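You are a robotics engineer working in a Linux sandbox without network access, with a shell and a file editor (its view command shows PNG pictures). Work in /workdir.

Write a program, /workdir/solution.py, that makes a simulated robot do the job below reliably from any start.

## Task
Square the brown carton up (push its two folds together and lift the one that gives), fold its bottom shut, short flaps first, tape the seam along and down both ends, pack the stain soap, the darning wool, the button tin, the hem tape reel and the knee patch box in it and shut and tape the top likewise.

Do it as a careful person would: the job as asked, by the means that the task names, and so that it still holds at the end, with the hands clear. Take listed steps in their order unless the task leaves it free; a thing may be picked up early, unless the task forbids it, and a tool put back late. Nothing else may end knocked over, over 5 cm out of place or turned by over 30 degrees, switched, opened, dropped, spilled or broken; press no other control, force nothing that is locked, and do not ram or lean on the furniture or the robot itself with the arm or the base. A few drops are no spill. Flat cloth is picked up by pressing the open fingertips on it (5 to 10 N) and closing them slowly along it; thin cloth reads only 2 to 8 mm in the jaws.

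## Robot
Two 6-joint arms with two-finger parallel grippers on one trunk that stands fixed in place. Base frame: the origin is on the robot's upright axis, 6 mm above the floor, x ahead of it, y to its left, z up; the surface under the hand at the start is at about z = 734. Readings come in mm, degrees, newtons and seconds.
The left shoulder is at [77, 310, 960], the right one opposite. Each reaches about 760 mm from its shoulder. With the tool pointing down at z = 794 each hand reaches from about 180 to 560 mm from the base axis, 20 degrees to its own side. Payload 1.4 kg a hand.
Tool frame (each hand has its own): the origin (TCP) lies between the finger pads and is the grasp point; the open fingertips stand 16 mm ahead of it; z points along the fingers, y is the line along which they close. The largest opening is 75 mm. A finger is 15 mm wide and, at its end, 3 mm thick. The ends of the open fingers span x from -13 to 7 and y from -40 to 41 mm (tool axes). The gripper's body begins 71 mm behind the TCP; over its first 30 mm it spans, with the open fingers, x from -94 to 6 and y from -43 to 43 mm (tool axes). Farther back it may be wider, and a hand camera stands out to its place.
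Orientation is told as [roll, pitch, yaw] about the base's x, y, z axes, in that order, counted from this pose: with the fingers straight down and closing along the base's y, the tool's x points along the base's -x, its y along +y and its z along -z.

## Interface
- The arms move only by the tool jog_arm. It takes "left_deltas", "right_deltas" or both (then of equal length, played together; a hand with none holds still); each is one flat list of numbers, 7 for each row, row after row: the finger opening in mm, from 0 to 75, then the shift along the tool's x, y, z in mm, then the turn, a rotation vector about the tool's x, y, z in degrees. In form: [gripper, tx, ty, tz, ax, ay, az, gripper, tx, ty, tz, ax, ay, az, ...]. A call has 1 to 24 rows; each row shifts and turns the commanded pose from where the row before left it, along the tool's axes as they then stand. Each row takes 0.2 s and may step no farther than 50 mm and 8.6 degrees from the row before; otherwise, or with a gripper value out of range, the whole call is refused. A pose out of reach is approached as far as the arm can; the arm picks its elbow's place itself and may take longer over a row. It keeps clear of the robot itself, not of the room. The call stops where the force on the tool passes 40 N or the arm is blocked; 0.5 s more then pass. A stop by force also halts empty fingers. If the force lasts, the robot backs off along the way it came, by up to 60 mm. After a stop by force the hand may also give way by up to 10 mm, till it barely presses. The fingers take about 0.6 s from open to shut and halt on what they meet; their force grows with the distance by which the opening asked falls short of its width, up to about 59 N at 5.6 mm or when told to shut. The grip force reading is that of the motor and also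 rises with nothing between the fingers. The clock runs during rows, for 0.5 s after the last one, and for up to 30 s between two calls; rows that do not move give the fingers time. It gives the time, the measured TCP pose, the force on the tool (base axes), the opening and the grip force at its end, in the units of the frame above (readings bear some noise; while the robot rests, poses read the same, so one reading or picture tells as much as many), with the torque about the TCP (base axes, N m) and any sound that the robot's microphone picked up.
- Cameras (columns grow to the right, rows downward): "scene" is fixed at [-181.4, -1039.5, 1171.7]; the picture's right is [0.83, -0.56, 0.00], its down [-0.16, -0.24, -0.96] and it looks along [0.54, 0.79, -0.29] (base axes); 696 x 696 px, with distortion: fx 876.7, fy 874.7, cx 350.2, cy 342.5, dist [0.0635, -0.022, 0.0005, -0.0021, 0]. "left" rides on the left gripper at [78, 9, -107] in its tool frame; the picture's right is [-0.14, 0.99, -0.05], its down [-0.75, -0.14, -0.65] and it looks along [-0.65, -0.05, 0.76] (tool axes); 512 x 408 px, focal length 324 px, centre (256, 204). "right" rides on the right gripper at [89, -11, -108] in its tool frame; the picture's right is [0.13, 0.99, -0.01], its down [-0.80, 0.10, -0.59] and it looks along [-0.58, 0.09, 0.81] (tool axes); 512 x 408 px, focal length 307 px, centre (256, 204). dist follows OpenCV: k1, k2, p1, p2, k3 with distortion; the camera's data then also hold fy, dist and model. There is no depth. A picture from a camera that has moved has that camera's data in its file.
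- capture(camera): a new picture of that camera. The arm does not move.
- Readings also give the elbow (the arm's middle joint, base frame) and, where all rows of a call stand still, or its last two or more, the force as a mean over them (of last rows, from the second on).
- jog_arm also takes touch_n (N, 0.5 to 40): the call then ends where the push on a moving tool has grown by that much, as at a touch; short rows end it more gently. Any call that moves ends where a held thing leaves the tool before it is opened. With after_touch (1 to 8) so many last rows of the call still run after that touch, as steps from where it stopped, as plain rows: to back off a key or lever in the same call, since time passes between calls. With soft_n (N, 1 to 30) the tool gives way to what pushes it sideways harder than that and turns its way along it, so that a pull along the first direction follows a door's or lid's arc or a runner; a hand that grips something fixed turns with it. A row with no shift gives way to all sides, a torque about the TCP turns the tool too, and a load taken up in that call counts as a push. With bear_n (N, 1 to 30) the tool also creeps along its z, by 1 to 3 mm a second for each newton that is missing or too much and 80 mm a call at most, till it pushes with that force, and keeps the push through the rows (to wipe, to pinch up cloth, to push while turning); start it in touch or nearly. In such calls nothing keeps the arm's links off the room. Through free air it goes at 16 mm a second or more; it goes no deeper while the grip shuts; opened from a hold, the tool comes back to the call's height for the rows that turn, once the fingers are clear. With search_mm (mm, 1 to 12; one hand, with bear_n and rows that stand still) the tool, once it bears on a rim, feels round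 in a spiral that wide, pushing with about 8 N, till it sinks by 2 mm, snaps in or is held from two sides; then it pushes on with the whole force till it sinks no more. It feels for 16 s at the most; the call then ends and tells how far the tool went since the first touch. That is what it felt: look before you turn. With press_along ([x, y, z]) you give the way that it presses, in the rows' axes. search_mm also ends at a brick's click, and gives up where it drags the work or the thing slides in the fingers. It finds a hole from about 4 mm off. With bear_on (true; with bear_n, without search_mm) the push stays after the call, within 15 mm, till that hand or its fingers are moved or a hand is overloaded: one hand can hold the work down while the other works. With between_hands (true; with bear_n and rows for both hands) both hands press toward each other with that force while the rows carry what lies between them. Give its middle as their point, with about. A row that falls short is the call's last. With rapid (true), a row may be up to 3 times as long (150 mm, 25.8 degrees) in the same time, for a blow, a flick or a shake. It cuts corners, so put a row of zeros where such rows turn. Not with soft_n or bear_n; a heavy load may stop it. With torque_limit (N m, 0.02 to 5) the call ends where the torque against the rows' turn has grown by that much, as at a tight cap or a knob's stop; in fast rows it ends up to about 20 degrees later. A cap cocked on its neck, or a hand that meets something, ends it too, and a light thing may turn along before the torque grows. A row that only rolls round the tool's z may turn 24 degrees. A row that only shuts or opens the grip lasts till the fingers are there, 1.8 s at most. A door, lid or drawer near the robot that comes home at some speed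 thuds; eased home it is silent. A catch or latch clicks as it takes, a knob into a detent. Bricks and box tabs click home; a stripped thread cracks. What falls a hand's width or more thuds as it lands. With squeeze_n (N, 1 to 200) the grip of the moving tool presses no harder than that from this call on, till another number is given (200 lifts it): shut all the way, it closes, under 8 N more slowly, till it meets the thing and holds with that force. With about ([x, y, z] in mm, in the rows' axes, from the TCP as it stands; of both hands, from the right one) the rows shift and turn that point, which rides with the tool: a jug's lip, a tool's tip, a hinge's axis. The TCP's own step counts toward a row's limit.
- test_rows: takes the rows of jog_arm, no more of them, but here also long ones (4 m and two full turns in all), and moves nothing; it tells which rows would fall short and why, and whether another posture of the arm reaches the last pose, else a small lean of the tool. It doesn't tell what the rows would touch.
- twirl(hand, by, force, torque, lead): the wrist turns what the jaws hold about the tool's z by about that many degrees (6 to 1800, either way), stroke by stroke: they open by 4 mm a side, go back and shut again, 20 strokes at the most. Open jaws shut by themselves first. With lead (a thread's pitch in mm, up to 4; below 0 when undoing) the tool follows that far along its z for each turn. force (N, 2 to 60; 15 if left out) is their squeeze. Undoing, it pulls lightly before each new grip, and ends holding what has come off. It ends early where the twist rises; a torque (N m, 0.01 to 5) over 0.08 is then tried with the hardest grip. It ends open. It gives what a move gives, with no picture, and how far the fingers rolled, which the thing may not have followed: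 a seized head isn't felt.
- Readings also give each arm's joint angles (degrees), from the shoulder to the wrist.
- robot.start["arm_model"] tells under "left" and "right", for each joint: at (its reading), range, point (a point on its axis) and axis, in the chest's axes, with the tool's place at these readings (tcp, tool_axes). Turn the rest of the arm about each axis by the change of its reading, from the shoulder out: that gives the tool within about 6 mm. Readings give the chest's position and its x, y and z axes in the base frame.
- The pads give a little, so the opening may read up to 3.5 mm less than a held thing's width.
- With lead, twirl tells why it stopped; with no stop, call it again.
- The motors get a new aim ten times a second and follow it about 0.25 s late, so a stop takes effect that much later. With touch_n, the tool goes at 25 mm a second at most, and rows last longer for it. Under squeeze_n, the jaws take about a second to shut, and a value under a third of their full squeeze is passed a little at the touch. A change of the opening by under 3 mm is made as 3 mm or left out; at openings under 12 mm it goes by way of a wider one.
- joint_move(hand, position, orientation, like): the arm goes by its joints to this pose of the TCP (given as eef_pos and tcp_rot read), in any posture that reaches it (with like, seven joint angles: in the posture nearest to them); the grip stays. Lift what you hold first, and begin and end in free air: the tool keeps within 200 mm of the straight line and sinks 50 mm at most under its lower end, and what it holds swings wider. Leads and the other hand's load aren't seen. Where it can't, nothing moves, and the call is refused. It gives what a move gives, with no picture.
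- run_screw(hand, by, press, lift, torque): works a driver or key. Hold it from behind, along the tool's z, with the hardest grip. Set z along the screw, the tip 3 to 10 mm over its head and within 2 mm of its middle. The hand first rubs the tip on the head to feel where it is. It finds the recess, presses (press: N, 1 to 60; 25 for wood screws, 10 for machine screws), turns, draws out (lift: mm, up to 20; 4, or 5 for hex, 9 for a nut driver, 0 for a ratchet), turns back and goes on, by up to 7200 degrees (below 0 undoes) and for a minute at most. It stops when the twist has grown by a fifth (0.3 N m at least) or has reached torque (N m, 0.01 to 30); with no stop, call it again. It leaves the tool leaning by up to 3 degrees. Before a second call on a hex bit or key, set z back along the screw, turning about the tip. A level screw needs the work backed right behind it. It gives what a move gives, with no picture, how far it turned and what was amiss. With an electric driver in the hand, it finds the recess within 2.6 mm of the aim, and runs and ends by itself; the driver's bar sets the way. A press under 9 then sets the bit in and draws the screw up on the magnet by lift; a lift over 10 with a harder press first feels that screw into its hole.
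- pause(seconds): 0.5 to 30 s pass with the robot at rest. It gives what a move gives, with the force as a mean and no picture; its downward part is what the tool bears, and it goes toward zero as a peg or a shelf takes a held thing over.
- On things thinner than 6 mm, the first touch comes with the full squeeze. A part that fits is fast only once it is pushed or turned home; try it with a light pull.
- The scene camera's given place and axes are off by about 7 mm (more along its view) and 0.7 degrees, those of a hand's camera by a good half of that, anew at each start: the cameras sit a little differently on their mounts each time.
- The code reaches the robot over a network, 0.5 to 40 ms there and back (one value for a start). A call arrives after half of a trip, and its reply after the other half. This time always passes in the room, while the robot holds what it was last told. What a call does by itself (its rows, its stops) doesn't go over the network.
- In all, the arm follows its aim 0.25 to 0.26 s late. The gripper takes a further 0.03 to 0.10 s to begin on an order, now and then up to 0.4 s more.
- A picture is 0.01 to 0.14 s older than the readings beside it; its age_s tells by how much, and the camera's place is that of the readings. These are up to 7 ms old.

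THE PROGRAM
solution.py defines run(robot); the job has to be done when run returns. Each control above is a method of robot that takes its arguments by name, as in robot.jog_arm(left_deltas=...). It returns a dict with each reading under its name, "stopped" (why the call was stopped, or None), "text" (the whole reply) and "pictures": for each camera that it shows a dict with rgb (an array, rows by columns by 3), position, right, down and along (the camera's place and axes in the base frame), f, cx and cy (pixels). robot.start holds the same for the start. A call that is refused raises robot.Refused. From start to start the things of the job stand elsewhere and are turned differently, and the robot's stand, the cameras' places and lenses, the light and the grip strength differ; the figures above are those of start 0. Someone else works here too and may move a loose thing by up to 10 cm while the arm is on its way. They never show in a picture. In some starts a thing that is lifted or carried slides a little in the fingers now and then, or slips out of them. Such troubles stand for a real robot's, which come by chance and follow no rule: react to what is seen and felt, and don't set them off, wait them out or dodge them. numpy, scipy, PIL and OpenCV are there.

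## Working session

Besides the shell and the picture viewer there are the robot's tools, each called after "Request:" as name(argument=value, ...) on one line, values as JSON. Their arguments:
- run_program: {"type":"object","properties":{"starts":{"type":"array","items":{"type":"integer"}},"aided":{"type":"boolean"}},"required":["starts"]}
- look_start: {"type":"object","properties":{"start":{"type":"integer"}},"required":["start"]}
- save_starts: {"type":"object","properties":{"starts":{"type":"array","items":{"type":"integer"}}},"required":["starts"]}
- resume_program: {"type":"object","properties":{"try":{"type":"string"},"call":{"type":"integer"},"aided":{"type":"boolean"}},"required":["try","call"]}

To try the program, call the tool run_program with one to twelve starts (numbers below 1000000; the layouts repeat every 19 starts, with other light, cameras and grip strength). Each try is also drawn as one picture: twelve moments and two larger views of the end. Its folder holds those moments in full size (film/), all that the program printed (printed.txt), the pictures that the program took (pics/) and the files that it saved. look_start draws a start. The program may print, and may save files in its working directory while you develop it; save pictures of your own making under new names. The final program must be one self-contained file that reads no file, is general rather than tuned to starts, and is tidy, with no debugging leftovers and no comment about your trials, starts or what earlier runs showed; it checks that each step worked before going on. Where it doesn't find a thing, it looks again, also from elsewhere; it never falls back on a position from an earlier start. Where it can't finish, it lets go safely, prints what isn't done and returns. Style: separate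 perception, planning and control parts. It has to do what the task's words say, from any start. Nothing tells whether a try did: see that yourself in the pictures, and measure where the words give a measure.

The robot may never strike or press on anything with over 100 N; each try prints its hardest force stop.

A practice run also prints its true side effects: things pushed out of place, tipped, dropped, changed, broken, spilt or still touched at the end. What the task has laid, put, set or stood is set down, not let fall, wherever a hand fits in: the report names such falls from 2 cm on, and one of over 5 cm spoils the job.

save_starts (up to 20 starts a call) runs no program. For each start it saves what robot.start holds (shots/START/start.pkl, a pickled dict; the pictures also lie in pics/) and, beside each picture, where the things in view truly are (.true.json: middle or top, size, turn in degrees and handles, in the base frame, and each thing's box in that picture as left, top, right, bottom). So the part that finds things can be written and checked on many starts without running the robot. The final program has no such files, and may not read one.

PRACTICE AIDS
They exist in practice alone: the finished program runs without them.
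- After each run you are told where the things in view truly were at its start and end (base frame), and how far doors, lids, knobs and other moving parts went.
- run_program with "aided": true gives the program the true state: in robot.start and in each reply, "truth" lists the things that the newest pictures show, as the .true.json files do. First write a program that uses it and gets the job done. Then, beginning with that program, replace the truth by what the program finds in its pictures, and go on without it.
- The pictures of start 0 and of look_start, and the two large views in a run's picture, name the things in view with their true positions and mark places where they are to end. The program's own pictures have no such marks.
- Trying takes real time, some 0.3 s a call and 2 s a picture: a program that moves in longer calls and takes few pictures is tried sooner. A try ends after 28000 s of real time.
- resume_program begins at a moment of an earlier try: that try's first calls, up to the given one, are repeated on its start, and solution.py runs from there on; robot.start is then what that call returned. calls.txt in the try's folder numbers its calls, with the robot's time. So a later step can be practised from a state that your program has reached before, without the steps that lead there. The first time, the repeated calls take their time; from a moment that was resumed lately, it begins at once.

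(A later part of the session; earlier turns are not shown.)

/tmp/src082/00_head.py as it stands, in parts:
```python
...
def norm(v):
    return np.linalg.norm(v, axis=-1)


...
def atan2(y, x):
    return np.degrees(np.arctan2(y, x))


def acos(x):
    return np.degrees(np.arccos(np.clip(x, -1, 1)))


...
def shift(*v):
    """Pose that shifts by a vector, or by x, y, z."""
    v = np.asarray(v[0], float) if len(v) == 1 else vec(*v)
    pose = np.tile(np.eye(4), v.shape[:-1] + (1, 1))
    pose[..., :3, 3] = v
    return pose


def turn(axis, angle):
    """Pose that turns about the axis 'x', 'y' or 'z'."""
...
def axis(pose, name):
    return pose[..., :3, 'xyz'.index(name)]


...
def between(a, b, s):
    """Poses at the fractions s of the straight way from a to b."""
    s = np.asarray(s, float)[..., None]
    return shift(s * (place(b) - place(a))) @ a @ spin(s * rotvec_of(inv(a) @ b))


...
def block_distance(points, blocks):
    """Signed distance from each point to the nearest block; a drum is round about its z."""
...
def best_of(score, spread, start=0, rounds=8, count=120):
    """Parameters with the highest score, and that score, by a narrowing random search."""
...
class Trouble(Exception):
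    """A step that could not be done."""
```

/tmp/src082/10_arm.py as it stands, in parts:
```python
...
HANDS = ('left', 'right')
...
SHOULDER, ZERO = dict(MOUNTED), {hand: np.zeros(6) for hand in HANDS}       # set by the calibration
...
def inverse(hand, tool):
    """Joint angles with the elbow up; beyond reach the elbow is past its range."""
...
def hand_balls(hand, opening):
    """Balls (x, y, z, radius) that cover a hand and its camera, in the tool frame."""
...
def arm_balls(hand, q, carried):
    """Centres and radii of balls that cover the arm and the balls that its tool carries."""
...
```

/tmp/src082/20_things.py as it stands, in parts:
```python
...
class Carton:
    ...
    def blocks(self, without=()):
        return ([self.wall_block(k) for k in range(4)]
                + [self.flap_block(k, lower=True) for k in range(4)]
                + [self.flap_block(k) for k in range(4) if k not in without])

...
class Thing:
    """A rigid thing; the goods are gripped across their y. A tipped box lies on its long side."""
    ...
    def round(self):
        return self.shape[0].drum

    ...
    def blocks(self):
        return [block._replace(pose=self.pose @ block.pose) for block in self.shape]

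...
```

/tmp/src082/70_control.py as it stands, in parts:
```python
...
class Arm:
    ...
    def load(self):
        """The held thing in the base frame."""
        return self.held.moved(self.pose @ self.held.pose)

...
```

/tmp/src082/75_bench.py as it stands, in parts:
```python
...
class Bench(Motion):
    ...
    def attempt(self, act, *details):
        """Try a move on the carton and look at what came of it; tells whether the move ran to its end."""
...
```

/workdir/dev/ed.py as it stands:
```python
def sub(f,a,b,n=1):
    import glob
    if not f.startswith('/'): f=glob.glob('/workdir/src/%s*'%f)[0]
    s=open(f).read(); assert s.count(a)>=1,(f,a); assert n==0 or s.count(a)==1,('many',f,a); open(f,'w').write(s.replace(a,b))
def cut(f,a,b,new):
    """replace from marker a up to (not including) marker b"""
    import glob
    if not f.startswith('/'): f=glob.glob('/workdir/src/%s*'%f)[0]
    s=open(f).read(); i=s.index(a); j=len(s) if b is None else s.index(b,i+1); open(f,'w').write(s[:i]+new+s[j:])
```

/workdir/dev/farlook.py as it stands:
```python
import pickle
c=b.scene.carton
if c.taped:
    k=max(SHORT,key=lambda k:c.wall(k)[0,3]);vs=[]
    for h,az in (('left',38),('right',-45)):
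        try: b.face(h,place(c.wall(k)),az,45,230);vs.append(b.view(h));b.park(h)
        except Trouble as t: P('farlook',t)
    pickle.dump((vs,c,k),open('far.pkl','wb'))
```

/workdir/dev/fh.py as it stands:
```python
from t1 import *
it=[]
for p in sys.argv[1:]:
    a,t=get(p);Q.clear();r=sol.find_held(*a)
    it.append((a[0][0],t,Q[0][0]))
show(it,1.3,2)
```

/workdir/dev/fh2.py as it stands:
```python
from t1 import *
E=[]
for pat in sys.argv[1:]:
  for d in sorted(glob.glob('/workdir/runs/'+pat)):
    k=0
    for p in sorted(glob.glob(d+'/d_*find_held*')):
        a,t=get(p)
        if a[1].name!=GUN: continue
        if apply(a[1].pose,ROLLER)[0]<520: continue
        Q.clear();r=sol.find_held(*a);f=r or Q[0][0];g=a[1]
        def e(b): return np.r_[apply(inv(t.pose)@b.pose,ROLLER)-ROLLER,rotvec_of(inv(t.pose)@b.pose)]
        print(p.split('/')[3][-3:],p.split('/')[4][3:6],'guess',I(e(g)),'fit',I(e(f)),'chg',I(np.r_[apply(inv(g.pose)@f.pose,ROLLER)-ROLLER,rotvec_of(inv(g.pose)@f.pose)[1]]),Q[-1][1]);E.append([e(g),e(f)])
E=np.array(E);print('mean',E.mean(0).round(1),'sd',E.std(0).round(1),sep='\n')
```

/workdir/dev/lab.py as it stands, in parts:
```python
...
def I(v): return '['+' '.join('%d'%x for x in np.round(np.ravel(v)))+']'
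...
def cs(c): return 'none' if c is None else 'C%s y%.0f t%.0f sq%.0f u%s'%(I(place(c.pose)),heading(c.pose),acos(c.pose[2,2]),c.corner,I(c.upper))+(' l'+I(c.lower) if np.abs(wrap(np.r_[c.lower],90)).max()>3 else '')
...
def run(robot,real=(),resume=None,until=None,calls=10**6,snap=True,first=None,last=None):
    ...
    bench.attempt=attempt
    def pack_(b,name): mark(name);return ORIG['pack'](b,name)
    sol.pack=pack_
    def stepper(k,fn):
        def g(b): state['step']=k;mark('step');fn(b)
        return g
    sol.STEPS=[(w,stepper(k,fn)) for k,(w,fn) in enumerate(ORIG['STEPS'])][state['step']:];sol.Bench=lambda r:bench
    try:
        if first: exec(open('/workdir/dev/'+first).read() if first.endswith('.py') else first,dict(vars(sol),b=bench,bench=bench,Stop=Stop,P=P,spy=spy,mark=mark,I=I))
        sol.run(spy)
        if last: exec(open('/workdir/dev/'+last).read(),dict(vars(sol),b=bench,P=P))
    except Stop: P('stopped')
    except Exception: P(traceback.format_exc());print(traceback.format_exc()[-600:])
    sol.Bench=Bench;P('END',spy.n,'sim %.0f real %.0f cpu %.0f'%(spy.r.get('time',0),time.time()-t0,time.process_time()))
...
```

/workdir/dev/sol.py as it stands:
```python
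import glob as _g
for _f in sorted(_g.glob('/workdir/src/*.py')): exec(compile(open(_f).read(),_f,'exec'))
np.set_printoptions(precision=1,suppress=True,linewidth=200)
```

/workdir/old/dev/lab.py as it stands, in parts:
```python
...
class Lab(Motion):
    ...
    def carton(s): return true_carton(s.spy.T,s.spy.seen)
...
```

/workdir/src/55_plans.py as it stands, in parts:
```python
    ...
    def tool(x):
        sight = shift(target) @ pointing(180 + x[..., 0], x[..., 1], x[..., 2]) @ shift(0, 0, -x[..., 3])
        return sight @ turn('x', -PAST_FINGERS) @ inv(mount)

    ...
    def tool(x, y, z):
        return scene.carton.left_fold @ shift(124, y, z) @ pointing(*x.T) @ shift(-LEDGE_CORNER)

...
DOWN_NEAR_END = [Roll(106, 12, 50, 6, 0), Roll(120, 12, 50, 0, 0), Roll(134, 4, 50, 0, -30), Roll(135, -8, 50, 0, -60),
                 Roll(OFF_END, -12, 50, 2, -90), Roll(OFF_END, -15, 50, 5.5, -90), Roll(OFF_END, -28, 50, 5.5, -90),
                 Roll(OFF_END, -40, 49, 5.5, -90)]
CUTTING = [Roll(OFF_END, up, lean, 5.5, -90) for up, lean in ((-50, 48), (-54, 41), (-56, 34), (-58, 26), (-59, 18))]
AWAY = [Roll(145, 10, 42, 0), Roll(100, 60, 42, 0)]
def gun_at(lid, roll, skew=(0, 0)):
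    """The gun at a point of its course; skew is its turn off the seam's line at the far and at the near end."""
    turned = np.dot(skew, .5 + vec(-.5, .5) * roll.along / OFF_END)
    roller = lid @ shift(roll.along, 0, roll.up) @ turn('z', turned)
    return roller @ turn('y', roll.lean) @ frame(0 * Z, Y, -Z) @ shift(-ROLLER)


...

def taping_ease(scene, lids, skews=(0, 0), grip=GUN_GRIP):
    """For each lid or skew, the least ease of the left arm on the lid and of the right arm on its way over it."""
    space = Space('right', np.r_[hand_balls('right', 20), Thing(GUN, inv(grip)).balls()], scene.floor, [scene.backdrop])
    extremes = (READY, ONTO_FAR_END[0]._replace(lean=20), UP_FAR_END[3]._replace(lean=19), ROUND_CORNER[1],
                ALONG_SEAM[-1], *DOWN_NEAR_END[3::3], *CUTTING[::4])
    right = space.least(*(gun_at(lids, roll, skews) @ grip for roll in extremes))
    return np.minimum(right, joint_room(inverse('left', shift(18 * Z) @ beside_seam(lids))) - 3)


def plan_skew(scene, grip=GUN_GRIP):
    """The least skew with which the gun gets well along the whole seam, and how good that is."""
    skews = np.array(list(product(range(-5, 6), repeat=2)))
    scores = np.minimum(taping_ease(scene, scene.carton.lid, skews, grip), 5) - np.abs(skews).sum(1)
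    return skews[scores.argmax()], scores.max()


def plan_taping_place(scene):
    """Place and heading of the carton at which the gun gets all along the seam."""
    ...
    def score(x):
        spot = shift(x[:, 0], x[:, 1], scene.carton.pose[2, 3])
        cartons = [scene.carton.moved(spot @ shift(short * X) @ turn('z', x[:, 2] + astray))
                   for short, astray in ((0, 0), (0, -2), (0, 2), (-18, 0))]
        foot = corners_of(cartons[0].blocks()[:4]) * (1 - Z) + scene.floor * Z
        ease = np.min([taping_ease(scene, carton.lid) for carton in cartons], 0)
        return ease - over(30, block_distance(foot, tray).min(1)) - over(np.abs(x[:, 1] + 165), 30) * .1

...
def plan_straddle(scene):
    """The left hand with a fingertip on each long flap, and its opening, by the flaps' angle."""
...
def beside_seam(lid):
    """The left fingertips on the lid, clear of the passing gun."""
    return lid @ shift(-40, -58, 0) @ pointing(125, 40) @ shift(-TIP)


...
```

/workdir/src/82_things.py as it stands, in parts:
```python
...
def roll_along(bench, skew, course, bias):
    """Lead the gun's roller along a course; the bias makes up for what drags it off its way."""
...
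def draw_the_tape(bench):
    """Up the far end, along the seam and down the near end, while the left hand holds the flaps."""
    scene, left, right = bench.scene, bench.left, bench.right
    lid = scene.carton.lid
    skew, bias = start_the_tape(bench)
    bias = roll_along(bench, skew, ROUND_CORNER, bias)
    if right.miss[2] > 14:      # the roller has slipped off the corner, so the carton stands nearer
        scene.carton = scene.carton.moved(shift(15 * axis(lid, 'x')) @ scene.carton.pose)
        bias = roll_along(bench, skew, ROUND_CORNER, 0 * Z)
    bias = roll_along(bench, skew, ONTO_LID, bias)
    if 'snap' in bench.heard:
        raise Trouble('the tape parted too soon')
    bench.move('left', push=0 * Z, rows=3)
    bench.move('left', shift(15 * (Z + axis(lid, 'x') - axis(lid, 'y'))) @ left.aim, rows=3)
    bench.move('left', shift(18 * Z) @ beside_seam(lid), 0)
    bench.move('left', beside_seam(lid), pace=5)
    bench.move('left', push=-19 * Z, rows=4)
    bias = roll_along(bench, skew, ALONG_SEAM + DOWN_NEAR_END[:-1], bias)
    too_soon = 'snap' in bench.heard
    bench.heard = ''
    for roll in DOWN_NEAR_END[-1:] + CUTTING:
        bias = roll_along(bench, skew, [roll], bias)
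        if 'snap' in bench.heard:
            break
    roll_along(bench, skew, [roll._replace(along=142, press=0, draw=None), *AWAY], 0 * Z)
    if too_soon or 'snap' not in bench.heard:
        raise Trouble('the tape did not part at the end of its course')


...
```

View /workdir/view/a.png

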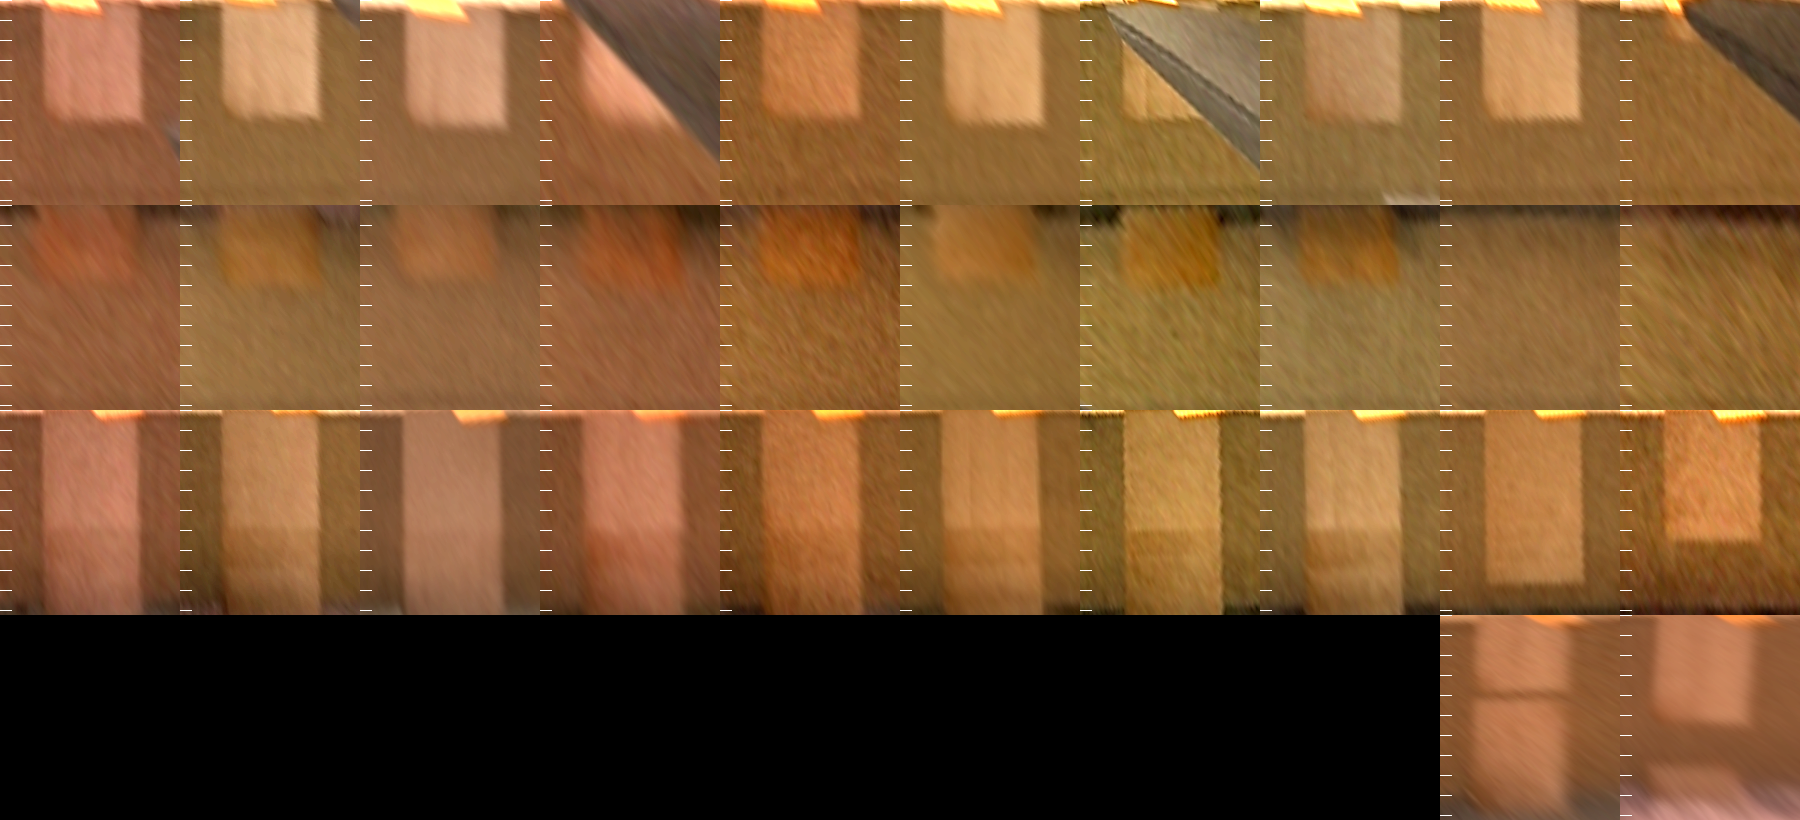

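```bash
cd /workdir && cat > /tmp/e.py <<'E'
import sys; sys.path.insert(0,'/workdir/dev')
from ed import *
sub('55','''def taping_ease(scene, lids, skews=(0, 0), grip=GUN_GRIP):''','''def flat_skew(carton):
    """The skew that lays the roller flat on the end walls, as far as that favours the arm's reach."""
    return np.clip(round(carton.corner - 90), (-3, -1), 0)


def taping_ease(scene, lids, skews, grip=GUN_GRIP):''')
sub('55','''    """The least skew with which the gun gets well along the whole seam, and how good that is."""''','''    """The best skew with which the gun gets well along the whole seam, and how good that is."""''')
sub('55','''    scores = np.minimum(taping_ease(scene, scene.carton.lid, skews, grip), 5) - np.abs(skews).sum(1)
''','''    ease = taping_ease(scene, scene.carton.lid, skews, grip)
    scores = np.minimum(ease, 5) - np.abs(skews - flat_skew(scene.carton)).sum(1)
''')
sub('55','taping_ease(scene, carton.lid) for carton in cartons','taping_ease(scene, carton.lid, flat_skew(carton)) for carton in cartons')
sub('55','''Roll(OFF_END, -15, 50, 5.5, -90), Roll(OFF_END, -28, 50, 5.5, -90),
                 Roll(OFF_END, -40, 49, 5.5, -90)]
CUTTING = [Roll(OFF_END, up, lean, 5.5, -90) for''','''Roll(OFF_END, -15, 50, 6, -90), Roll(OFF_END, -28, 50, 6, -90),
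                 Roll(OFF_END, -40, 49, 6, -90)]
CUTTING = [Roll(OFF_END, up, lean, 6, -90) for''')
sub('82','''    bias = roll_along(bench, skew, ALONG_SEAM + DOWN_NEAR_END[:-1], bias)
    too_soon = 'snap' in bench.heard
    bench.heard = ''
    for roll in DOWN_NEAR_END[-1:] + CUTTING:''','''    bias = roll_along(bench, skew, ALONG_SEAM + DOWN_NEAR_END[:-2], bias)
    whole, bench.heard = 'snap' not in bench.heard, ''
    bias = roll_along(bench, skew, DOWN_NEAR_END[-2:], bias)
    for roll in CUTTING:''')
sub('82','''    if too_soon or 'snap' not in bench.heard:
        raise Trouble('the tape did not part at the end of its course')
''','''    if not (whole and 'rip' in bench.heard and 'snap' in bench.heard):
        raise Trouble('the tape was not heard to run down the near end and to part there')
''')
E
python3 /tmp/e.py; cat > dev/leans3.py <<'E'
from lab import *
import re
def settle(score,spread,start,what,at_least=-6,**k):
    x,best=best_of(score,spread,np.array(start,float),**k);print(I(x),'%.1f'%best,end=' | ');return x
sol.settle=settle;fs=sol.flat_skew
for d in sorted(glob.glob('/workdir/runs/08[13]_start*')):
    for n in re.findall(r'MARK (\d+) tape_the_seam',open(d+'/log.txt').read())[:1]:
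        st=pickle.load(open(d+'/s_%04d.pkl'%int(n),'rb'));s=st['bench']['scene']
        for h in HANDS: SHOULDER[h],ZERO[h]=st['cal'][0][h],st['cal'][1][h]
        for f in (lambda c:vec(0,0),fs,lambda c:vec(-2,-2),lambda c:vec(-2,0)):
            sol.flat_skew=f;plan_taping_place(s)
        sol.flat_skew=fs;print('%.1f'%s.carton.corner,plan_skew(s))
E
dev/py dev/leans3.py
```

```text
[449 -155 180] 7.8 | [457 -194 177] 9.8 | [459 -190 177] 8.9 | [455 -195 176] 10.6 | 87.6 (array([-2, -1]), np.float64(5.0))
[460 -195 173] 10.3 | [453 -170 178] 10.8 | [459 -194 176] 11.3 | [451 -170 178] 12.0 | 89.2 (array([-1, -1]), np.float64(5.0))
[463 -200 175] 2.7 | [474 -194 178] 3.6 | [463 -197 176] 3.0 | [476 -195 178] 4.3 | 87.6 (array([-2, -1]), np.float64(2.675647735595703))
[442 -145 181] 10.2 | [459 -195 175] 10.7 | [458 -193 176] 11.1 | [448 -170 179] 12.0 | 88.7 (array([-1, -1]), np.float64(5.0))
[457 -194 176] 9.2 | [455 -180 180] 10.9 | [451 -174 181] 10.4 | [453 -168 181] 11.5 | 87.9 (array([-2, -1]), np.float64(5.0))
[456 -193 176] 9.8 | [457 -191 177] 9.9 | [457 -188 178] 9.9 | [468 -187 178] 9.9 | 87.5 (array([-2, -1]), np.float64(5.0))
[454 -181 175] 9.0 | [457 -192 174] 9.4 | [451 -172 178] 9.8 | [450 -180 177] 11.3 | 88.8 (array([-1, -1]), np.float64(5.0))
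[460 -182 175] 10.6 | [468 -193 175] 11.4 | [462 -178 178] 11.3 | [464 -186 175] 11.4 | 87.3 (array([-3, -1]), np.float64(5.0))
[457 -184 175] 7.7 | [456 -193 176] 9.5 | [459 -195 176] 8.7 | [454 -193 176] 10.4 | 88.3 (array([-2, -1]), np.float64(5.0))
[468 -178 172] 7.1 | [454 -156 178] 8.1 | [463 -176 175] 7.5 | [457 -175 175] 8.6 | 87.8 (array([-2, -1]), np.float64(-1.9576618475855696))
```

```bash
cd /workdir && cat > dev/y1.py <<'E'
b.attempt(tape_the_seam)
exec(open('/workdir/dev/farlook.py').read())
raise Stop
E
cat > dev/tl <<'E'
#!/bin/bash
# taping log of a run folder
sed -n '/find_held/,$p' /workdir/runs/$1*/log.txt | grep -E 'roll_alo|heard|!!|start_th' | sed 's/roll_alo:[0-9]* //; s/R\[[^]]*\] //; s/g2[0-9] held\[[^]]*\]//; s/ t0 sq[0-9]* u\[[^]]*\]//' | awk '/heard/{h=$4$5;next}{print $0, h; h=""}' | cut -c1-130
E
chmod +x dev/tl; dev/use "real='all',first='y1.py',resume='083_start14'"
```

```text
(no output)
```

Request:
resume_program(try="083_start144", call=298, aided=true)

```text
start 144: the program ran to its end; ended at 802 s after 82 calls; force stops 0; side effects: none; picture: runs/098_start144/film.png
truly, at the start (base frame, mm): brown carton middle [471.0, -161.0, 741.0], turned -97.0 degrees; stain soap middle [602.0, 121.0, 759.0], turned 18.0 degrees; brown carton inside top [426.0, -155.0, 817.0], turned -97.0 degrees; darning wool middle [381.0, 121.0, 765.0], turned -23.0 degrees; button tin middle [416.0, 40.0, 758.0], turned 132.0 degrees; hem tape reel middle [458.0, 134.0, 759.0], turned -48.0 degrees; knee patch box middle [514.0, 86.0, 756.0], turned 134.0 degrees; goods board middle [486.0, 107.0, 742.0], turned -69.0 degrees; brown carton left bottom flap middle [391.0, -115.0, 747.0], turned to 0.0 degrees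 (shut 90.0, open 0.0); brown carton front bottom flap middle [382.0, -150.0, 741.0], turned to 0.0 degrees (shut 90.0, open 0.0); brown carton back bottom flap middle [364.0, -298.0, 750.0], turned to 0.0 degrees (shut 90.0, open 0.0); brown carton left wall middle [475.0, -126.0, 747.0], turned to 2.0 degrees (shut 90.0, open 0.0); brown carton right bottom flap middle [363.0, -334.0, 743.0], turned to -0.0 degrees (shut 90.0, open 0.0); brown carton back wall middle [452.0, -309.0, 750.0], turned to 178.0 degrees (shut 90.0, open 0.0); brown carton right wall middle [447.0, -344.0, 743.0], turned to 2.0 degrees (shut 90.0, open 0.0); brown carton left top flap middle [559.0, -136.0, 747.0], turned to 0.0 degrees (shut 90.0, open 0.0)
truly, at the end (base frame, mm): brown carton middle [468.0, -125.0, 865.0], turned -179.0 degrees; stain soap middle [602.0, 123.0, 759.0], turned 17.0 degrees; brown carton inside top [469.0, -202.0, 910.0], turned -179.0 degrees; darning wool middle [382.0, 129.0, 765.0], turned -24.0 degrees; button tin middle [414.0, 48.0, 758.0], turned 130.0 degrees; hem tape reel middle [459.0, 140.0, 759.0], turned -49.0 degrees; knee patch box middle [513.0, 91.0, 756.0], turned 132.0 degrees; brown carton right bottom flap middle [393.0, -205.0, 911.0], turned to 91.4 degrees (shut 90.0, open 0.0); brown carton right wall middle [355.0, -204.0, 865.0], turned to 87.6 degrees (shut 90.0, open 0.0); brown carton back bottom flap middle [464.0, -241.0, 916.0], turned to 90.3 degrees (shut 90.0, open 0.0); brown carton back wall middle [465.0, -279.0, 865.0], turned to 92.4 degrees (shut 90.0, open 0.0); brown carton front bottom flap middle [469.0, -163.0, 916.0], turned to 90.4 degrees (shut 90.0, open 0.0); brown carton right top flap middle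 [355.0, -204.0, 780.0], turned to -0.0 degrees (shut 90.0, open 0.0); brown carton left bottom flap middle [540.0, -199.0, 909.0], turned to 94.1 degrees (shut 90.0, open 0.0); brown carton back top flap middle [465.0, -278.0, 777.0], turned to 1.3 degrees (shut 90.0, open 0.0); brown carton left wall middle [578.0, -200.0, 865.0], turned to 87.6 degrees (shut 90.0, open 0.0)
truly, parts that move: brown carton left bottom flap turns from 90 (shut) to 0 (open) degrees: 0 at the start, 0 to 96 on the way, 94.1 at the end; brown carton front bottom flap turns from 90 (shut) to 0 (open) degrees: 0 at the start, 0 to 90.5 on the way, 90.4 at the end; brown carton back bottom flap turns from 90 (shut) to 0 (open) degrees: 0 at the start, 0 to 90.4 on the way, 90.3 at the end; brown carton left wall turns from 90 (shut) to 0 (open) degrees: 2 at the start, 2 to 87.6 on the way, 87.6 at the end; brown carton right bottom flap turns from 90 (shut) to 0 (open) degrees: -0 at the start, -0 to 91.7 on the way, 91.4 at the end; brown carton back wall turns from 90 (shut) to 0 (open) degrees: 178 at the start, 92.4 to 178 on the way, 92.4 at the end; brown carton right wall turns from 90 (shut) to 0 (open) degrees: 2 at the start, 2 to 87.6 on the way, 87.6 at the end; brown carton left top flap turns from 90 (shut) to 0 (open) degrees: 0 at the start, 0 to 0 on the way, 0 at the end
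376 Setback: the tape was not heard to run down the near end and to part there.
```

```bash
cd /workdir && dev/tl 098
```

```text
322 m[4 -3 0] F[1 0 4]  T[-138 -6 -57] lean 18 yaw 4 roll 3 
323 m[1 -4 2] F[0 0 5]  T[-127 -4 -58] lean 16 yaw 2 roll 4 
324 m[2 -3 1] F[-5 0 5]  T[-128 -3 -57] lean 16 yaw 3 roll 4 
325 start_th:105 L[465 -204 925] m[-4 8 -12] F[4 -1 -23] g20 
326 m[1 -1 7] F[-4 0 5]  T[-127 -3 -57] lean 15 yaw 3 roll 4 
327 m[2 -2 -14] F[-5 -1 8]  T[-125 0 -30] lean 17 yaw 4 roll 4 rip']
328 m[0 0 -5] F[-5 0 6]  T[-126 0 -30] lean 18 yaw 4 roll 4 
329 m[1 0 -4] F[-5 0 6]  T[-126 0 -22] lean 19 yaw 3 roll 4 
330 m[1 1 -3] F[-6 0 6]  T[-125 1 -16] lean 22 yaw 4 roll 4 rip']
331 start_th:108 L[467 -202 926] m[-6 7 -14] F[1 -1 -22] g20 
332 m[-6 2 -5] F[-1 0 6]  T[-133 1 4] lean 26 yaw 4 roll 4 
333 m[1 -2 -3] F[0 1 4]  T[-122 -2 21] lean 27 yaw 4 roll 3 
334 m[3 -3 -2] F[0 0 4]  T[-104 -3 21] lean 28 yaw 4 roll 3 
335 m[-2 -4 -6] F[1 1 -1]  T[-100 -5 11] lean 31 yaw 4 roll 2 rip']
336 C[461 -195 865] y178 m[-4 -5 -6] F[0 0 -6]  T[-101 -5 12] lean 32 yaw 4 roll 2 
337 m[7 -5 -7] F[-2 0 -7]  T[-76 -5 11] lean 32 yaw 4 roll 2 rip']
338 m[6 -5 -6] F[-1 0 -8]  T[-67 -5 12] lean 34 yaw 4 roll 2 rip']
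339 m[5 -5 -6] F[1 0 -8]  T[-67 -5 12] lean 35 yaw 3 roll 2 
345 m[-20 17 -7] F[-1 2 -9]  T[-77 16 13] lean 37 yaw 8 roll 3 rip']
346 m[-32 30 -12] F[-1 4 -9]  T[-62 30 16] lean 40 yaw 9 roll 4 
347 m[-47 44 -20] F[-3 5 -7]  T[-51 43 25] lean 45 yaw 13 roll 4 
348 C[461 -195 865] y178 m[-61 59 -27] F[-5 5 -6]  T[-38 59 34] lean 51 yaw 16 roll 5 
349 C[461 -195 865] y178 m[23 -20 -3] F[-1 1 -7]  T[75 10 12] lean 45 yaw 7 roll 6 snap,rip']
350 m[15 -14 -2] F[0 1 -8]  T[90 11 13] lean 48 yaw 8 roll 5 rip']
351 m[8 -8 1] F[-2 -1 -6]  T[99 15 12] lean 51 yaw 9 roll 5 
352 m[2 -1 -1] F[-1 0 -4]  T[100 21 14] lean 53 yaw 10 roll 6 
353 m[5 -5 0] F[1 1 1]  T[125 15 6] lean 49 yaw 9 roll 5 
354 m[12 -4 10] F[0 0 2]  T[145 17 -11] lean 47 yaw 9 roll 6 
355 m[3 5 8] F[-1 -1 3]  T[137 24 -20] lean 49 yaw 10 roll 7 
356 m[5 6 11] F[0 -2 5]  T[128 26 -25] lean 49 yaw 10 roll 8 
357 C[466 -202 865] y-179 m[-2 12 7] F[1 -2 7]  T[129 18 -24] lean 49 yaw 14 roll 9 
358 m[-3 13 8] F[1 -1 7]  T[130 17 -40] lean 49 yaw 14 roll 9 
359 C[466 -202 865] y-179 m[-3 10 4] F[5 2 3]  T[129 15 -47] lean 49 yaw 13 roll 9 
360 m[-3 5 3] F[2 -1 5]  T[128 10 -57] lean 48 yaw 13 roll 8 snap,rip']
361 m[5 0 6] F[-1 0 4]  T[154 3 -62] lean 46 yaw 12 roll 7 
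362 m[0 0 -5] F[1 2 1]  T[152 5 9] lean 43 yaw 12 roll 8 
363 m[-3 -1 -1] F[-1 0 4]  T[104 8 55] lean 42 yaw 12 roll 8 snap']
```

```bash
cd /workdir && grep -A1 find_held runs/098*/log.txt; dev/g 098 144 339 346 | cut -c1-200; dev/g 096 144 336 345 | cut -c1-200; dev/py dev/fh2.py '09[678]_start*'; dev/py dev/fh.py 098_start144/d_0321 097_start144/d_0321; dev/py -c "
from lab import *
st=pickle.load(open('/workdir/runs/083_start144/s_0298.pkl','rb'));s=st['bench']['scene']
for h in HANDS: SHOULDER[h],ZERO[h]=st['cal'][0][h],st['cal'][1][h]
print(cs(s.carton),plan_skew(s))"
```

```text
321 == find_held [588 -186 1065] y13 (0.4s) 
      true [589 -174 1067] y2 was [592 -199 1054] y-4
--
368 == find_held [290 -186 1185] y-14 (0.3s) 
      true [304 -182 1167] y-20 was [302 -189 1172] y-4
339 roll_alo:71 R[521 -193 929] m[5 -5 -6] F[1 0 -8] g22 held[2 11 0] T[-67 -5 12] lean 35 yaw 3 roll 2
340 draw:127 L[464 -197 926] m[-3 2 -13] F[0 0 -8] g20
341 draw:128 L[450 -179 934] m[-3 0 -6] F[-1 0 -2] g20
  # 342 ['heard: rip']
342 draw:129 L[478 -156 922] m[25 17 8] F[0 5 5] g0
343 draw:130 L[483 -164 922] m[20 25 -10] F[0 5 2] g0
344 draw:131 L[484 -166 925] m[19 27 -13] F[0 6 -16] g0
345 roll_alo:71 R[532 -215 930] m[-20 17 -7] F[-1 2 -9] g22 held[2 11 -1] T[-77 16 13] lean 37 yaw 8 roll 3
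346 roll_alo:71 R[518 -226 936] m[-32 30 -12] F[-1 4 -9] g22 held[2 10 -4] T[-62 30 16] lean 40 yaw 9 roll 4
336 roll_alo:71 R[532 -196 927] m[-1 -2 -4] F[0 -1 -6] g22 held[-1 1 1] T[-74 -5 12] lean 35 yaw -0 roll -2
337 draw:112 L[465 -199 925] m[-4 4 -13] F[1 -1 -8] g20
338 draw:113 C[461 -195 865] y178 u[91 90 92 90] L[450 -180 929] m[-3 0 -2] F[0 -1 -2] g20
  # 339 ['heard: rip']
339 draw:114 L[507 -140 932] m[-4 1 -2] F[-1 0 0] g0
340 draw:115 L[509 -144 922] m[-6 5 -10] F[0 0 -1] g0
341 draw:116 L[510 -147 925] m[-7 8 -13] F[-1 1 -19] g0
  # 342 ['heard: rip']
342 roll_alo:71 R[518 -200 927] m[-2 3 -4] F[-2 0 -6] g22 held[-1 0 1] T[-60 1 11] lean 36 yaw 0 roll -1
  # 343 ['heard: rip']
343 roll_alo:71 R[491 -198 927] m[0 2 -4] F[-3 -1 -5] g22 held[0 1 0] T[-35 -1 11] lean 39 yaw 0 roll -1
  # 344 ['heard: rip']
344 roll_alo:71 R[463 -196 928] m[-2 1 -4] F[-2 0 -6] g22 held[0 0 -1] T[-7 -1 12] lean 42 yaw -0 roll -1
  # 345 ['heard: rip']
345 roll_alo:71 R[430 -193 928] m[1 -1 -3] F[-3 0 -5] g22 held[1 0 -1] T[25 -3 12] lean 44 yaw -0 roll -1
144 321 guess [3 -3 14 1 -5 -1] fit [2 -2 4 1 -1 -1] chg [-2 0 -10 4] 57%/353 c0
144 321 guess [6 -3 3 0 -1 -1] fit [-3 -5 4 0 -1 -1] chg [-9 -2 1 0] 71%/525 c0
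144 321 guess [11 -6 31 1 -3 -2] fit [-1 -5 1 1 4 -2] chg [-14 0 -30 7] 47%/455 c0
mean
[[ 7.  -4.  16.1  0.8 -3.2 -1.3]
 [-0.5 -4.   2.9  0.8  0.6 -1.3]]
sd
[[ 3.3  1.4 11.5  0.7  1.6  0.3]
 [ 1.8  1.1  1.5  0.7  2.5  0.3]]
C[460 -195 860] y178 t1 sq88 u[90 54 91 51] (array([-2, -1]), np.float64(5.0))
```

View /workdir/runs/098_start144/film.png

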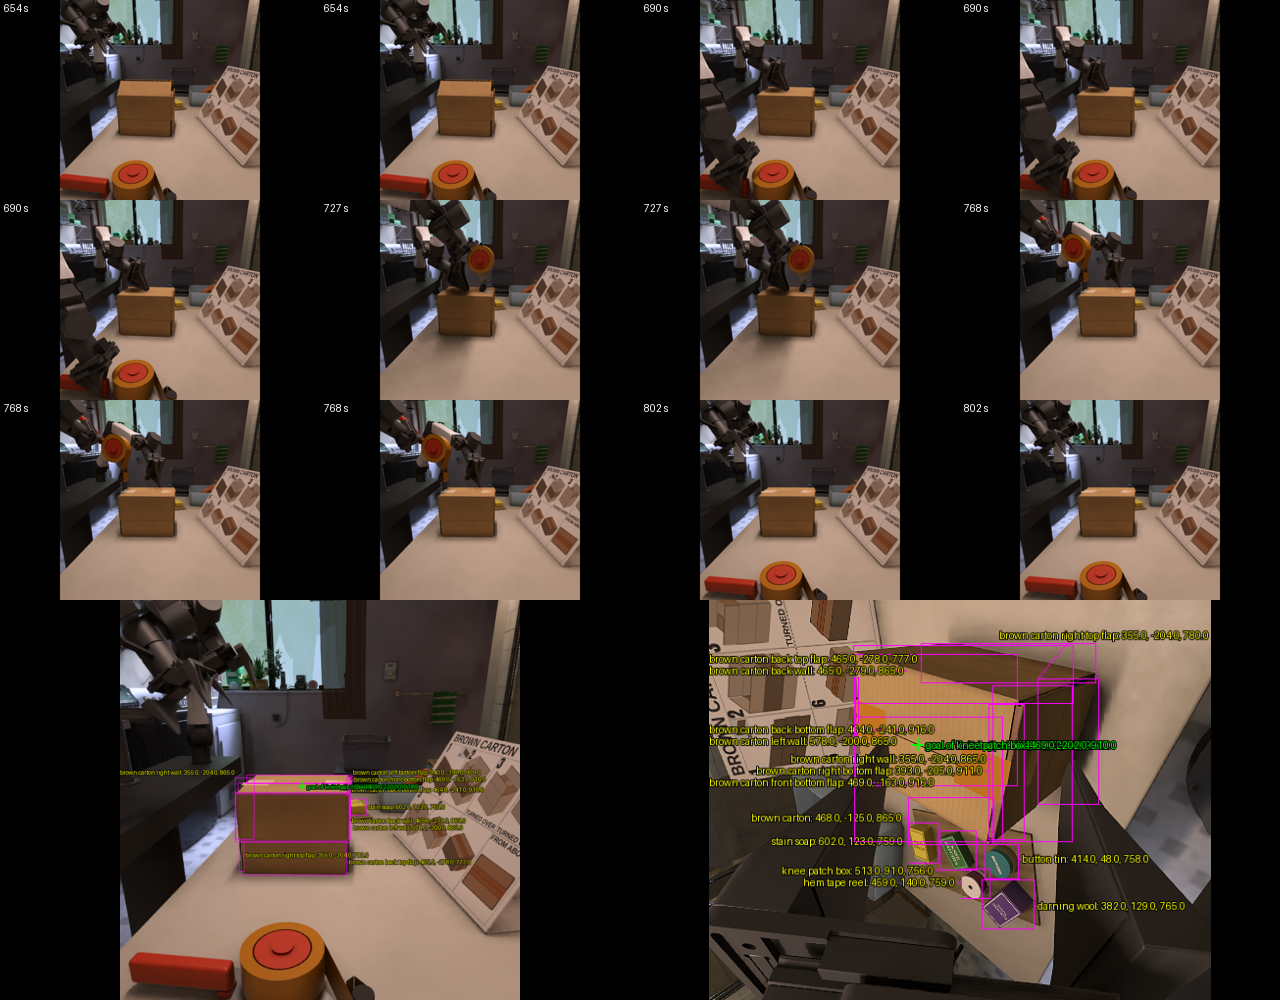

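View /workdir/view/a.png

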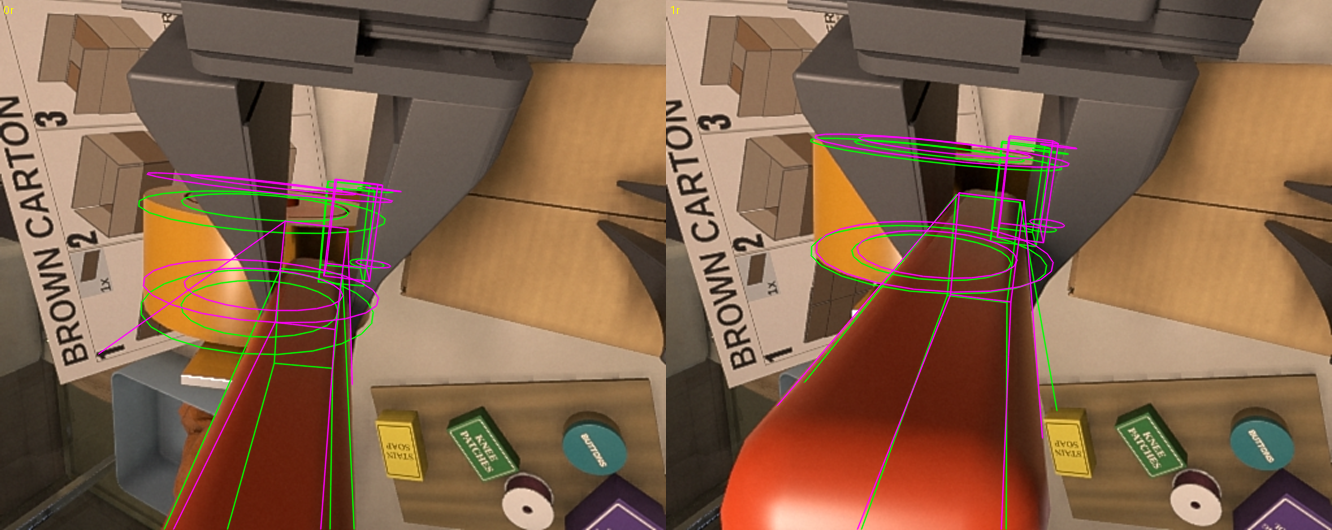

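```bash
cd /workdir && dev/g 098 144 309 321 | cut -c1-200; dev/g 097 144 313 321 | cut -c1-200
```

```text
309 go:48 R[390 -588 826] m[-1 1 0] F[0 0 -1] g55
310 == stillre [428 -573 765] y-5 
      true [431 -573 768] y-7
311 take:14 R[390 -588 782] m[-1 1 -1] F[0 0 0] g55
312 take:15 R[389 -587 781] m[0 -1 1] F[-1 0 1] g55
313 take:16 R[388 -586 746] m[1 -1 0] F[0 0 0] g55
314 take:17 R[388 -586 744] m[2 -2 2] F[0 0 1] g55
315 take:20 R[387 -588 744] m[2 0 3] F[-1 1 2] g22
316 take:27 R[387 -587 744] m[2 -1 7] F[-2 1 8] g22 held[2 2 6]
317 take:27 R[392 -588 769] m[-2 0 -14] F[1 0 3] g22 held[-3 3 -20]
318 take:28 R[391 -586 828] m[-1 -2 -2] F[0 0 6] g22 held[-5 2 -20]
320 go:48 R[563 -178 1083] m[2 -2 1] F[2 0 5] g22 held[-3 25 13]
321 == find_held [588 -186 1065] y13 
      true [589 -174 1067] y2 was [592 -199 1054] y-4
313 take:16 R[390 -589 747] m[0 1 -1] F[1 0 -1] g55
314 take:17 R[390 -587 746] m[-1 -1 0] F[0 0 1] g55
315 take:20 R[390 -589 746] m[-1 1 0] F[0 0 1] g22
316 take:27 R[391 -588 747] m[-2 0 4] F[-2 1 7] g22 held[2 2 6]
317 take:27 R[387 -584 754] m[3 -4 1] F[0 0 7] g22 held[3 2 5]
318 take:28 R[389 -587 827] m[1 -1 0] F[0 1 7] g22 held[2 3 5]
320 go:48 R[565 -181 1083] m[0 -1 -2] F[1 0 4] g22 held[-3 -1 7]
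321 == find_held [588 -201 1064] y-2 
      true [590 -200 1063] y1 was [593 -199 1056] y-3
TEST 7 5.5 19
321 roll_alo:71 R[595 -199 914] m[3 -3 -1] F[1 0 4] g22 held[2 1 -1] T[-139 -6 -5] lean 23 yaw 2 roll -2
the right arm cannot reach
HEARD ''
TEST 5 3 19
321 roll_alo:71 R[595 -199 914] m[3 -3 -1] F[1 0 4] g22 held[2 1 -1] T[-139 -6 -5] lean 23 yaw 2 roll -2
the right arm cannot reach
HEARD ''
TEST 5 5.5 19
321 roll_alo:71 R[595 -199 914] m[3 -3 -1] F[1 0 4] g22 held[2 1 -1] T[-139 -6 -5] lean 23 yaw 2 roll -2
the right arm cannot reach
HEARD ''
TEST 5 9 19
321 roll_alo:71 R[595 -199 914] m[3 -3 -1] F[1 0 4] g22 held[2 1 -1] T[-139 -6 -5] lean 23 yaw 2 roll -2
the right arm cannot reach
HEARD ''
TEST 0 1.5 19
```

```bash
cd /workdir && sed -n '/^def hand_balls/,/^BODY/p' src/10_arm.py; cat > dev/side.py <<'E'
from lab import *
import re
for d in sorted(glob.glob('/workdir/runs/08[13]_start*'))[4:]:
    for n in re.findall(r'MARK (\d+) tape_the_seam',open(d+'/log.txt').read()):
        st=pickle.load(open(d+'/s_%04d.pkl'%int(n),'rb'));s=st['bench']['scene']
        for h in HANDS: SHOULDER[h],ZERO[h]=st['cal'][0][h],st['cal'][1][h]
        lid=s.carton.lid;tool,op=plan_straddle(s);A=tool(90);B=shift(15 * (Z + axis(lid, 'x') - axis(lid, 'y')))@A;C=shift(18*Z)@beside_seam(lid)
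        way=np.r_[[A],between(B,C,np.linspace(0,1,6)),[beside_seam(lid)]];o=[]
        for roll in (0,4):
            G=gun_at(lid,ONTO_LID[-1],plan_skew(s)[0])@shift(ROLLER)@turn('y',-roll)@shift(-ROLLER);gun=Thing(GUN,G)
            ra=arm_balls('right',inverse('right',G@GUN_GRIP),hand_balls('right',20))
            c,r=arm_balls('left',inverse('left',way),hand_balls('left',10))
            dg=(block_distance(c,gun.blocks())-r).min(1);da=(norm(c[:,:,None]-ra[0])-ra[1]-r[:,None]).min((1,2))
            o+=['roll %.0f'%(90-acos((inv(lid)@G)[2,2])),'gun',I(dg),'arm',I(da)]
        c,r=arm_balls('left',inverse('left',beside_seam(lid)),hand_balls('left',0))
        dg=[(block_distance(c,Thing(GUN,gun_at(lid,ro)).blocks())-r).min() for ro in ALONG_SEAM]
        v=inv(lid)@A;print(d[-3:],'%.0f %.0f'%(atan2(v[1,2],v[0,2]),acos(v[2,2])-90),*o,I(dg))
E
dev/py dev/side.py
```

```text
def hand_balls(hand, opening):
    """Balls (x, y, z, radius) that cover a hand and its camera, in the tool frame."""
    finger = [(-3, 1, 11, 4), (-7, 3, -15, 8), (-14, 5, -38, 13), (-10, 5, -60, 14), (-42, 5, -58, 14)]
    balls = [(x, side * (opening / 2 + y), z, r) for side in (1, -1) for x, y, z, r in finger]
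    balls += [(x, y, -80, 12) for x in (-84, -58, -31, -4) for y in (-33, 0, 33)]
    balls += [(x, 0, x / 6 - 132, 8) for x in (5, 23, 41, 59)]
    balls += [(-44, 0, -120, 32), (-44, 0, -166, 36), (89, 8 if hand == 'left' else -8, -116, 19)]
    return np.array(balls, float)


def arm_balls(hand, q, carried):
    """Centres and radii of balls that cover the arm and the balls that its tool carries."""
    poses = chain(hand, q)
    shoulder, elbow, wrist = (place(pose) for pose in poses[1:4])
    motor = apply(poses[4], [(0, 0, 46), (21, 0, 75), (-21, 0, 75), (0, 21, 75), (0, -21, 75)])
    links = [*(wrist + s * (elbow - wrist) for s in (0, .25, .5, .75, 1)), .6 * elbow + .4 * shoulder]
    centres = np.concatenate([apply(poses[6], carried[:, :3]), motor, np.stack(links, -2)], -2)
    return centres, np.r_[carried[:, 3], 33, 14, 14, 14, 14, 40, 38, 38, 45, 55, 45]
138 169 29 roll 0 gun [39 56 40 29 25 18 23 22] arm [41 49 42 36 31 33 42 55] roll 3 gun [38 55 41 23 18 15 14 14] arm [32 45 38 32 27 26 32 47] [23 22 22 23 39 63 78]
138 169 29 roll 0 gun [39 56 40 29 25 19 24 24] arm [45 51 43 36 32 35 44 57] roll 3 gun [37 55 40 24 19 14 15 16] arm [36 48 39 33 27 27 34 48] [23 22 22 23 39 63 78]
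139 170 29 roll 0 gun [40 56 41 29 25 18 23 22] arm [41 48 42 36 31 33 42 55] roll 3 gun [39 56 40 22 18 14 14 14] arm [31 44 38 32 27 26 32 47] [23 22 22 23 39 63 78]
139 169 29 roll 0 gun [39 56 40 29 25 19 24 24] arm [45 51 43 36 32 35 44 57] roll 3 gun [37 55 40 24 19 14 15 16] arm [35 48 38 33 27 27 34 48] [23 22 22 23 39 63 78]
140 168 29 roll 0 gun [38 55 40 29 25 19 23 23] arm [43 50 42 36 31 34 43 56] roll 3 gun [37 55 40 24 18 14 14 15] arm [34 46 38 32 27 26 33 47] [23 22 22 23 39 63 78]
140 169 29 roll 0 gun [39 56 40 29 25 19 24 24] arm [45 51 43 36 32 35 44 57] roll 3 gun [37 55 40 25 19 14 15 16] arm [36 48 38 33 27 27 34 48] [23 22 22 23 39 63 78]
141 169 29 roll 0 gun [39 56 41 29 25 18 22 22] arm [40 49 42 36 31 33 41 54] roll 3 gun [38 56 41 24 18 15 13 14] arm [32 43 39 32 28 25 31 46] [23 22 22 23 39 63 78]
141 169 28 roll 0 gun [39 56 40 29 25 19 24 24] arm [45 51 43 36 32 35 44 57] roll 3 gun [38 55 40 25 19 14 15 16] arm [36 48 39 33 27 27 34 48] [23 22 22 23 39 63 78]
144 169 29 roll 0 gun [39 56 41 29 25 19 23 22] arm [42 49 42 36 31 33 42 55] roll 3 gun [38 55 41 23 18 15 14 14] arm [33 45 38 32 27 26 32 47] [23 22 22 23 39 63 78]
144 168 29 roll 0 gun [39 56 40 29 25 19 24 24] arm [46 51 43 36 32 35 44 57] roll 3 gun [37 55 40 24 19 14 15 16] arm [36 48 38 33 27 27 34 48] [23 22 22 23 39 63 78]
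148 170 29 roll 0 gun [39 56 40 29 25 18 22 22] arm [42 49 42 36 31 33 42 55] roll 3 gun [38 56 39 22 18 14 14 14] arm [32 45 38 32 27 26 32 47] [23 22 22 23 39 63 78]
148 169 28 roll 0 gun [39 56 40 29 25 19 24 24] arm [45 51 43 36 32 35 44 57] roll 3 gun [37 55 40 25 19 14 15 16] arm [36 48 38 33 27 27 34 48] [23 22 22 23 39 63 78]
```

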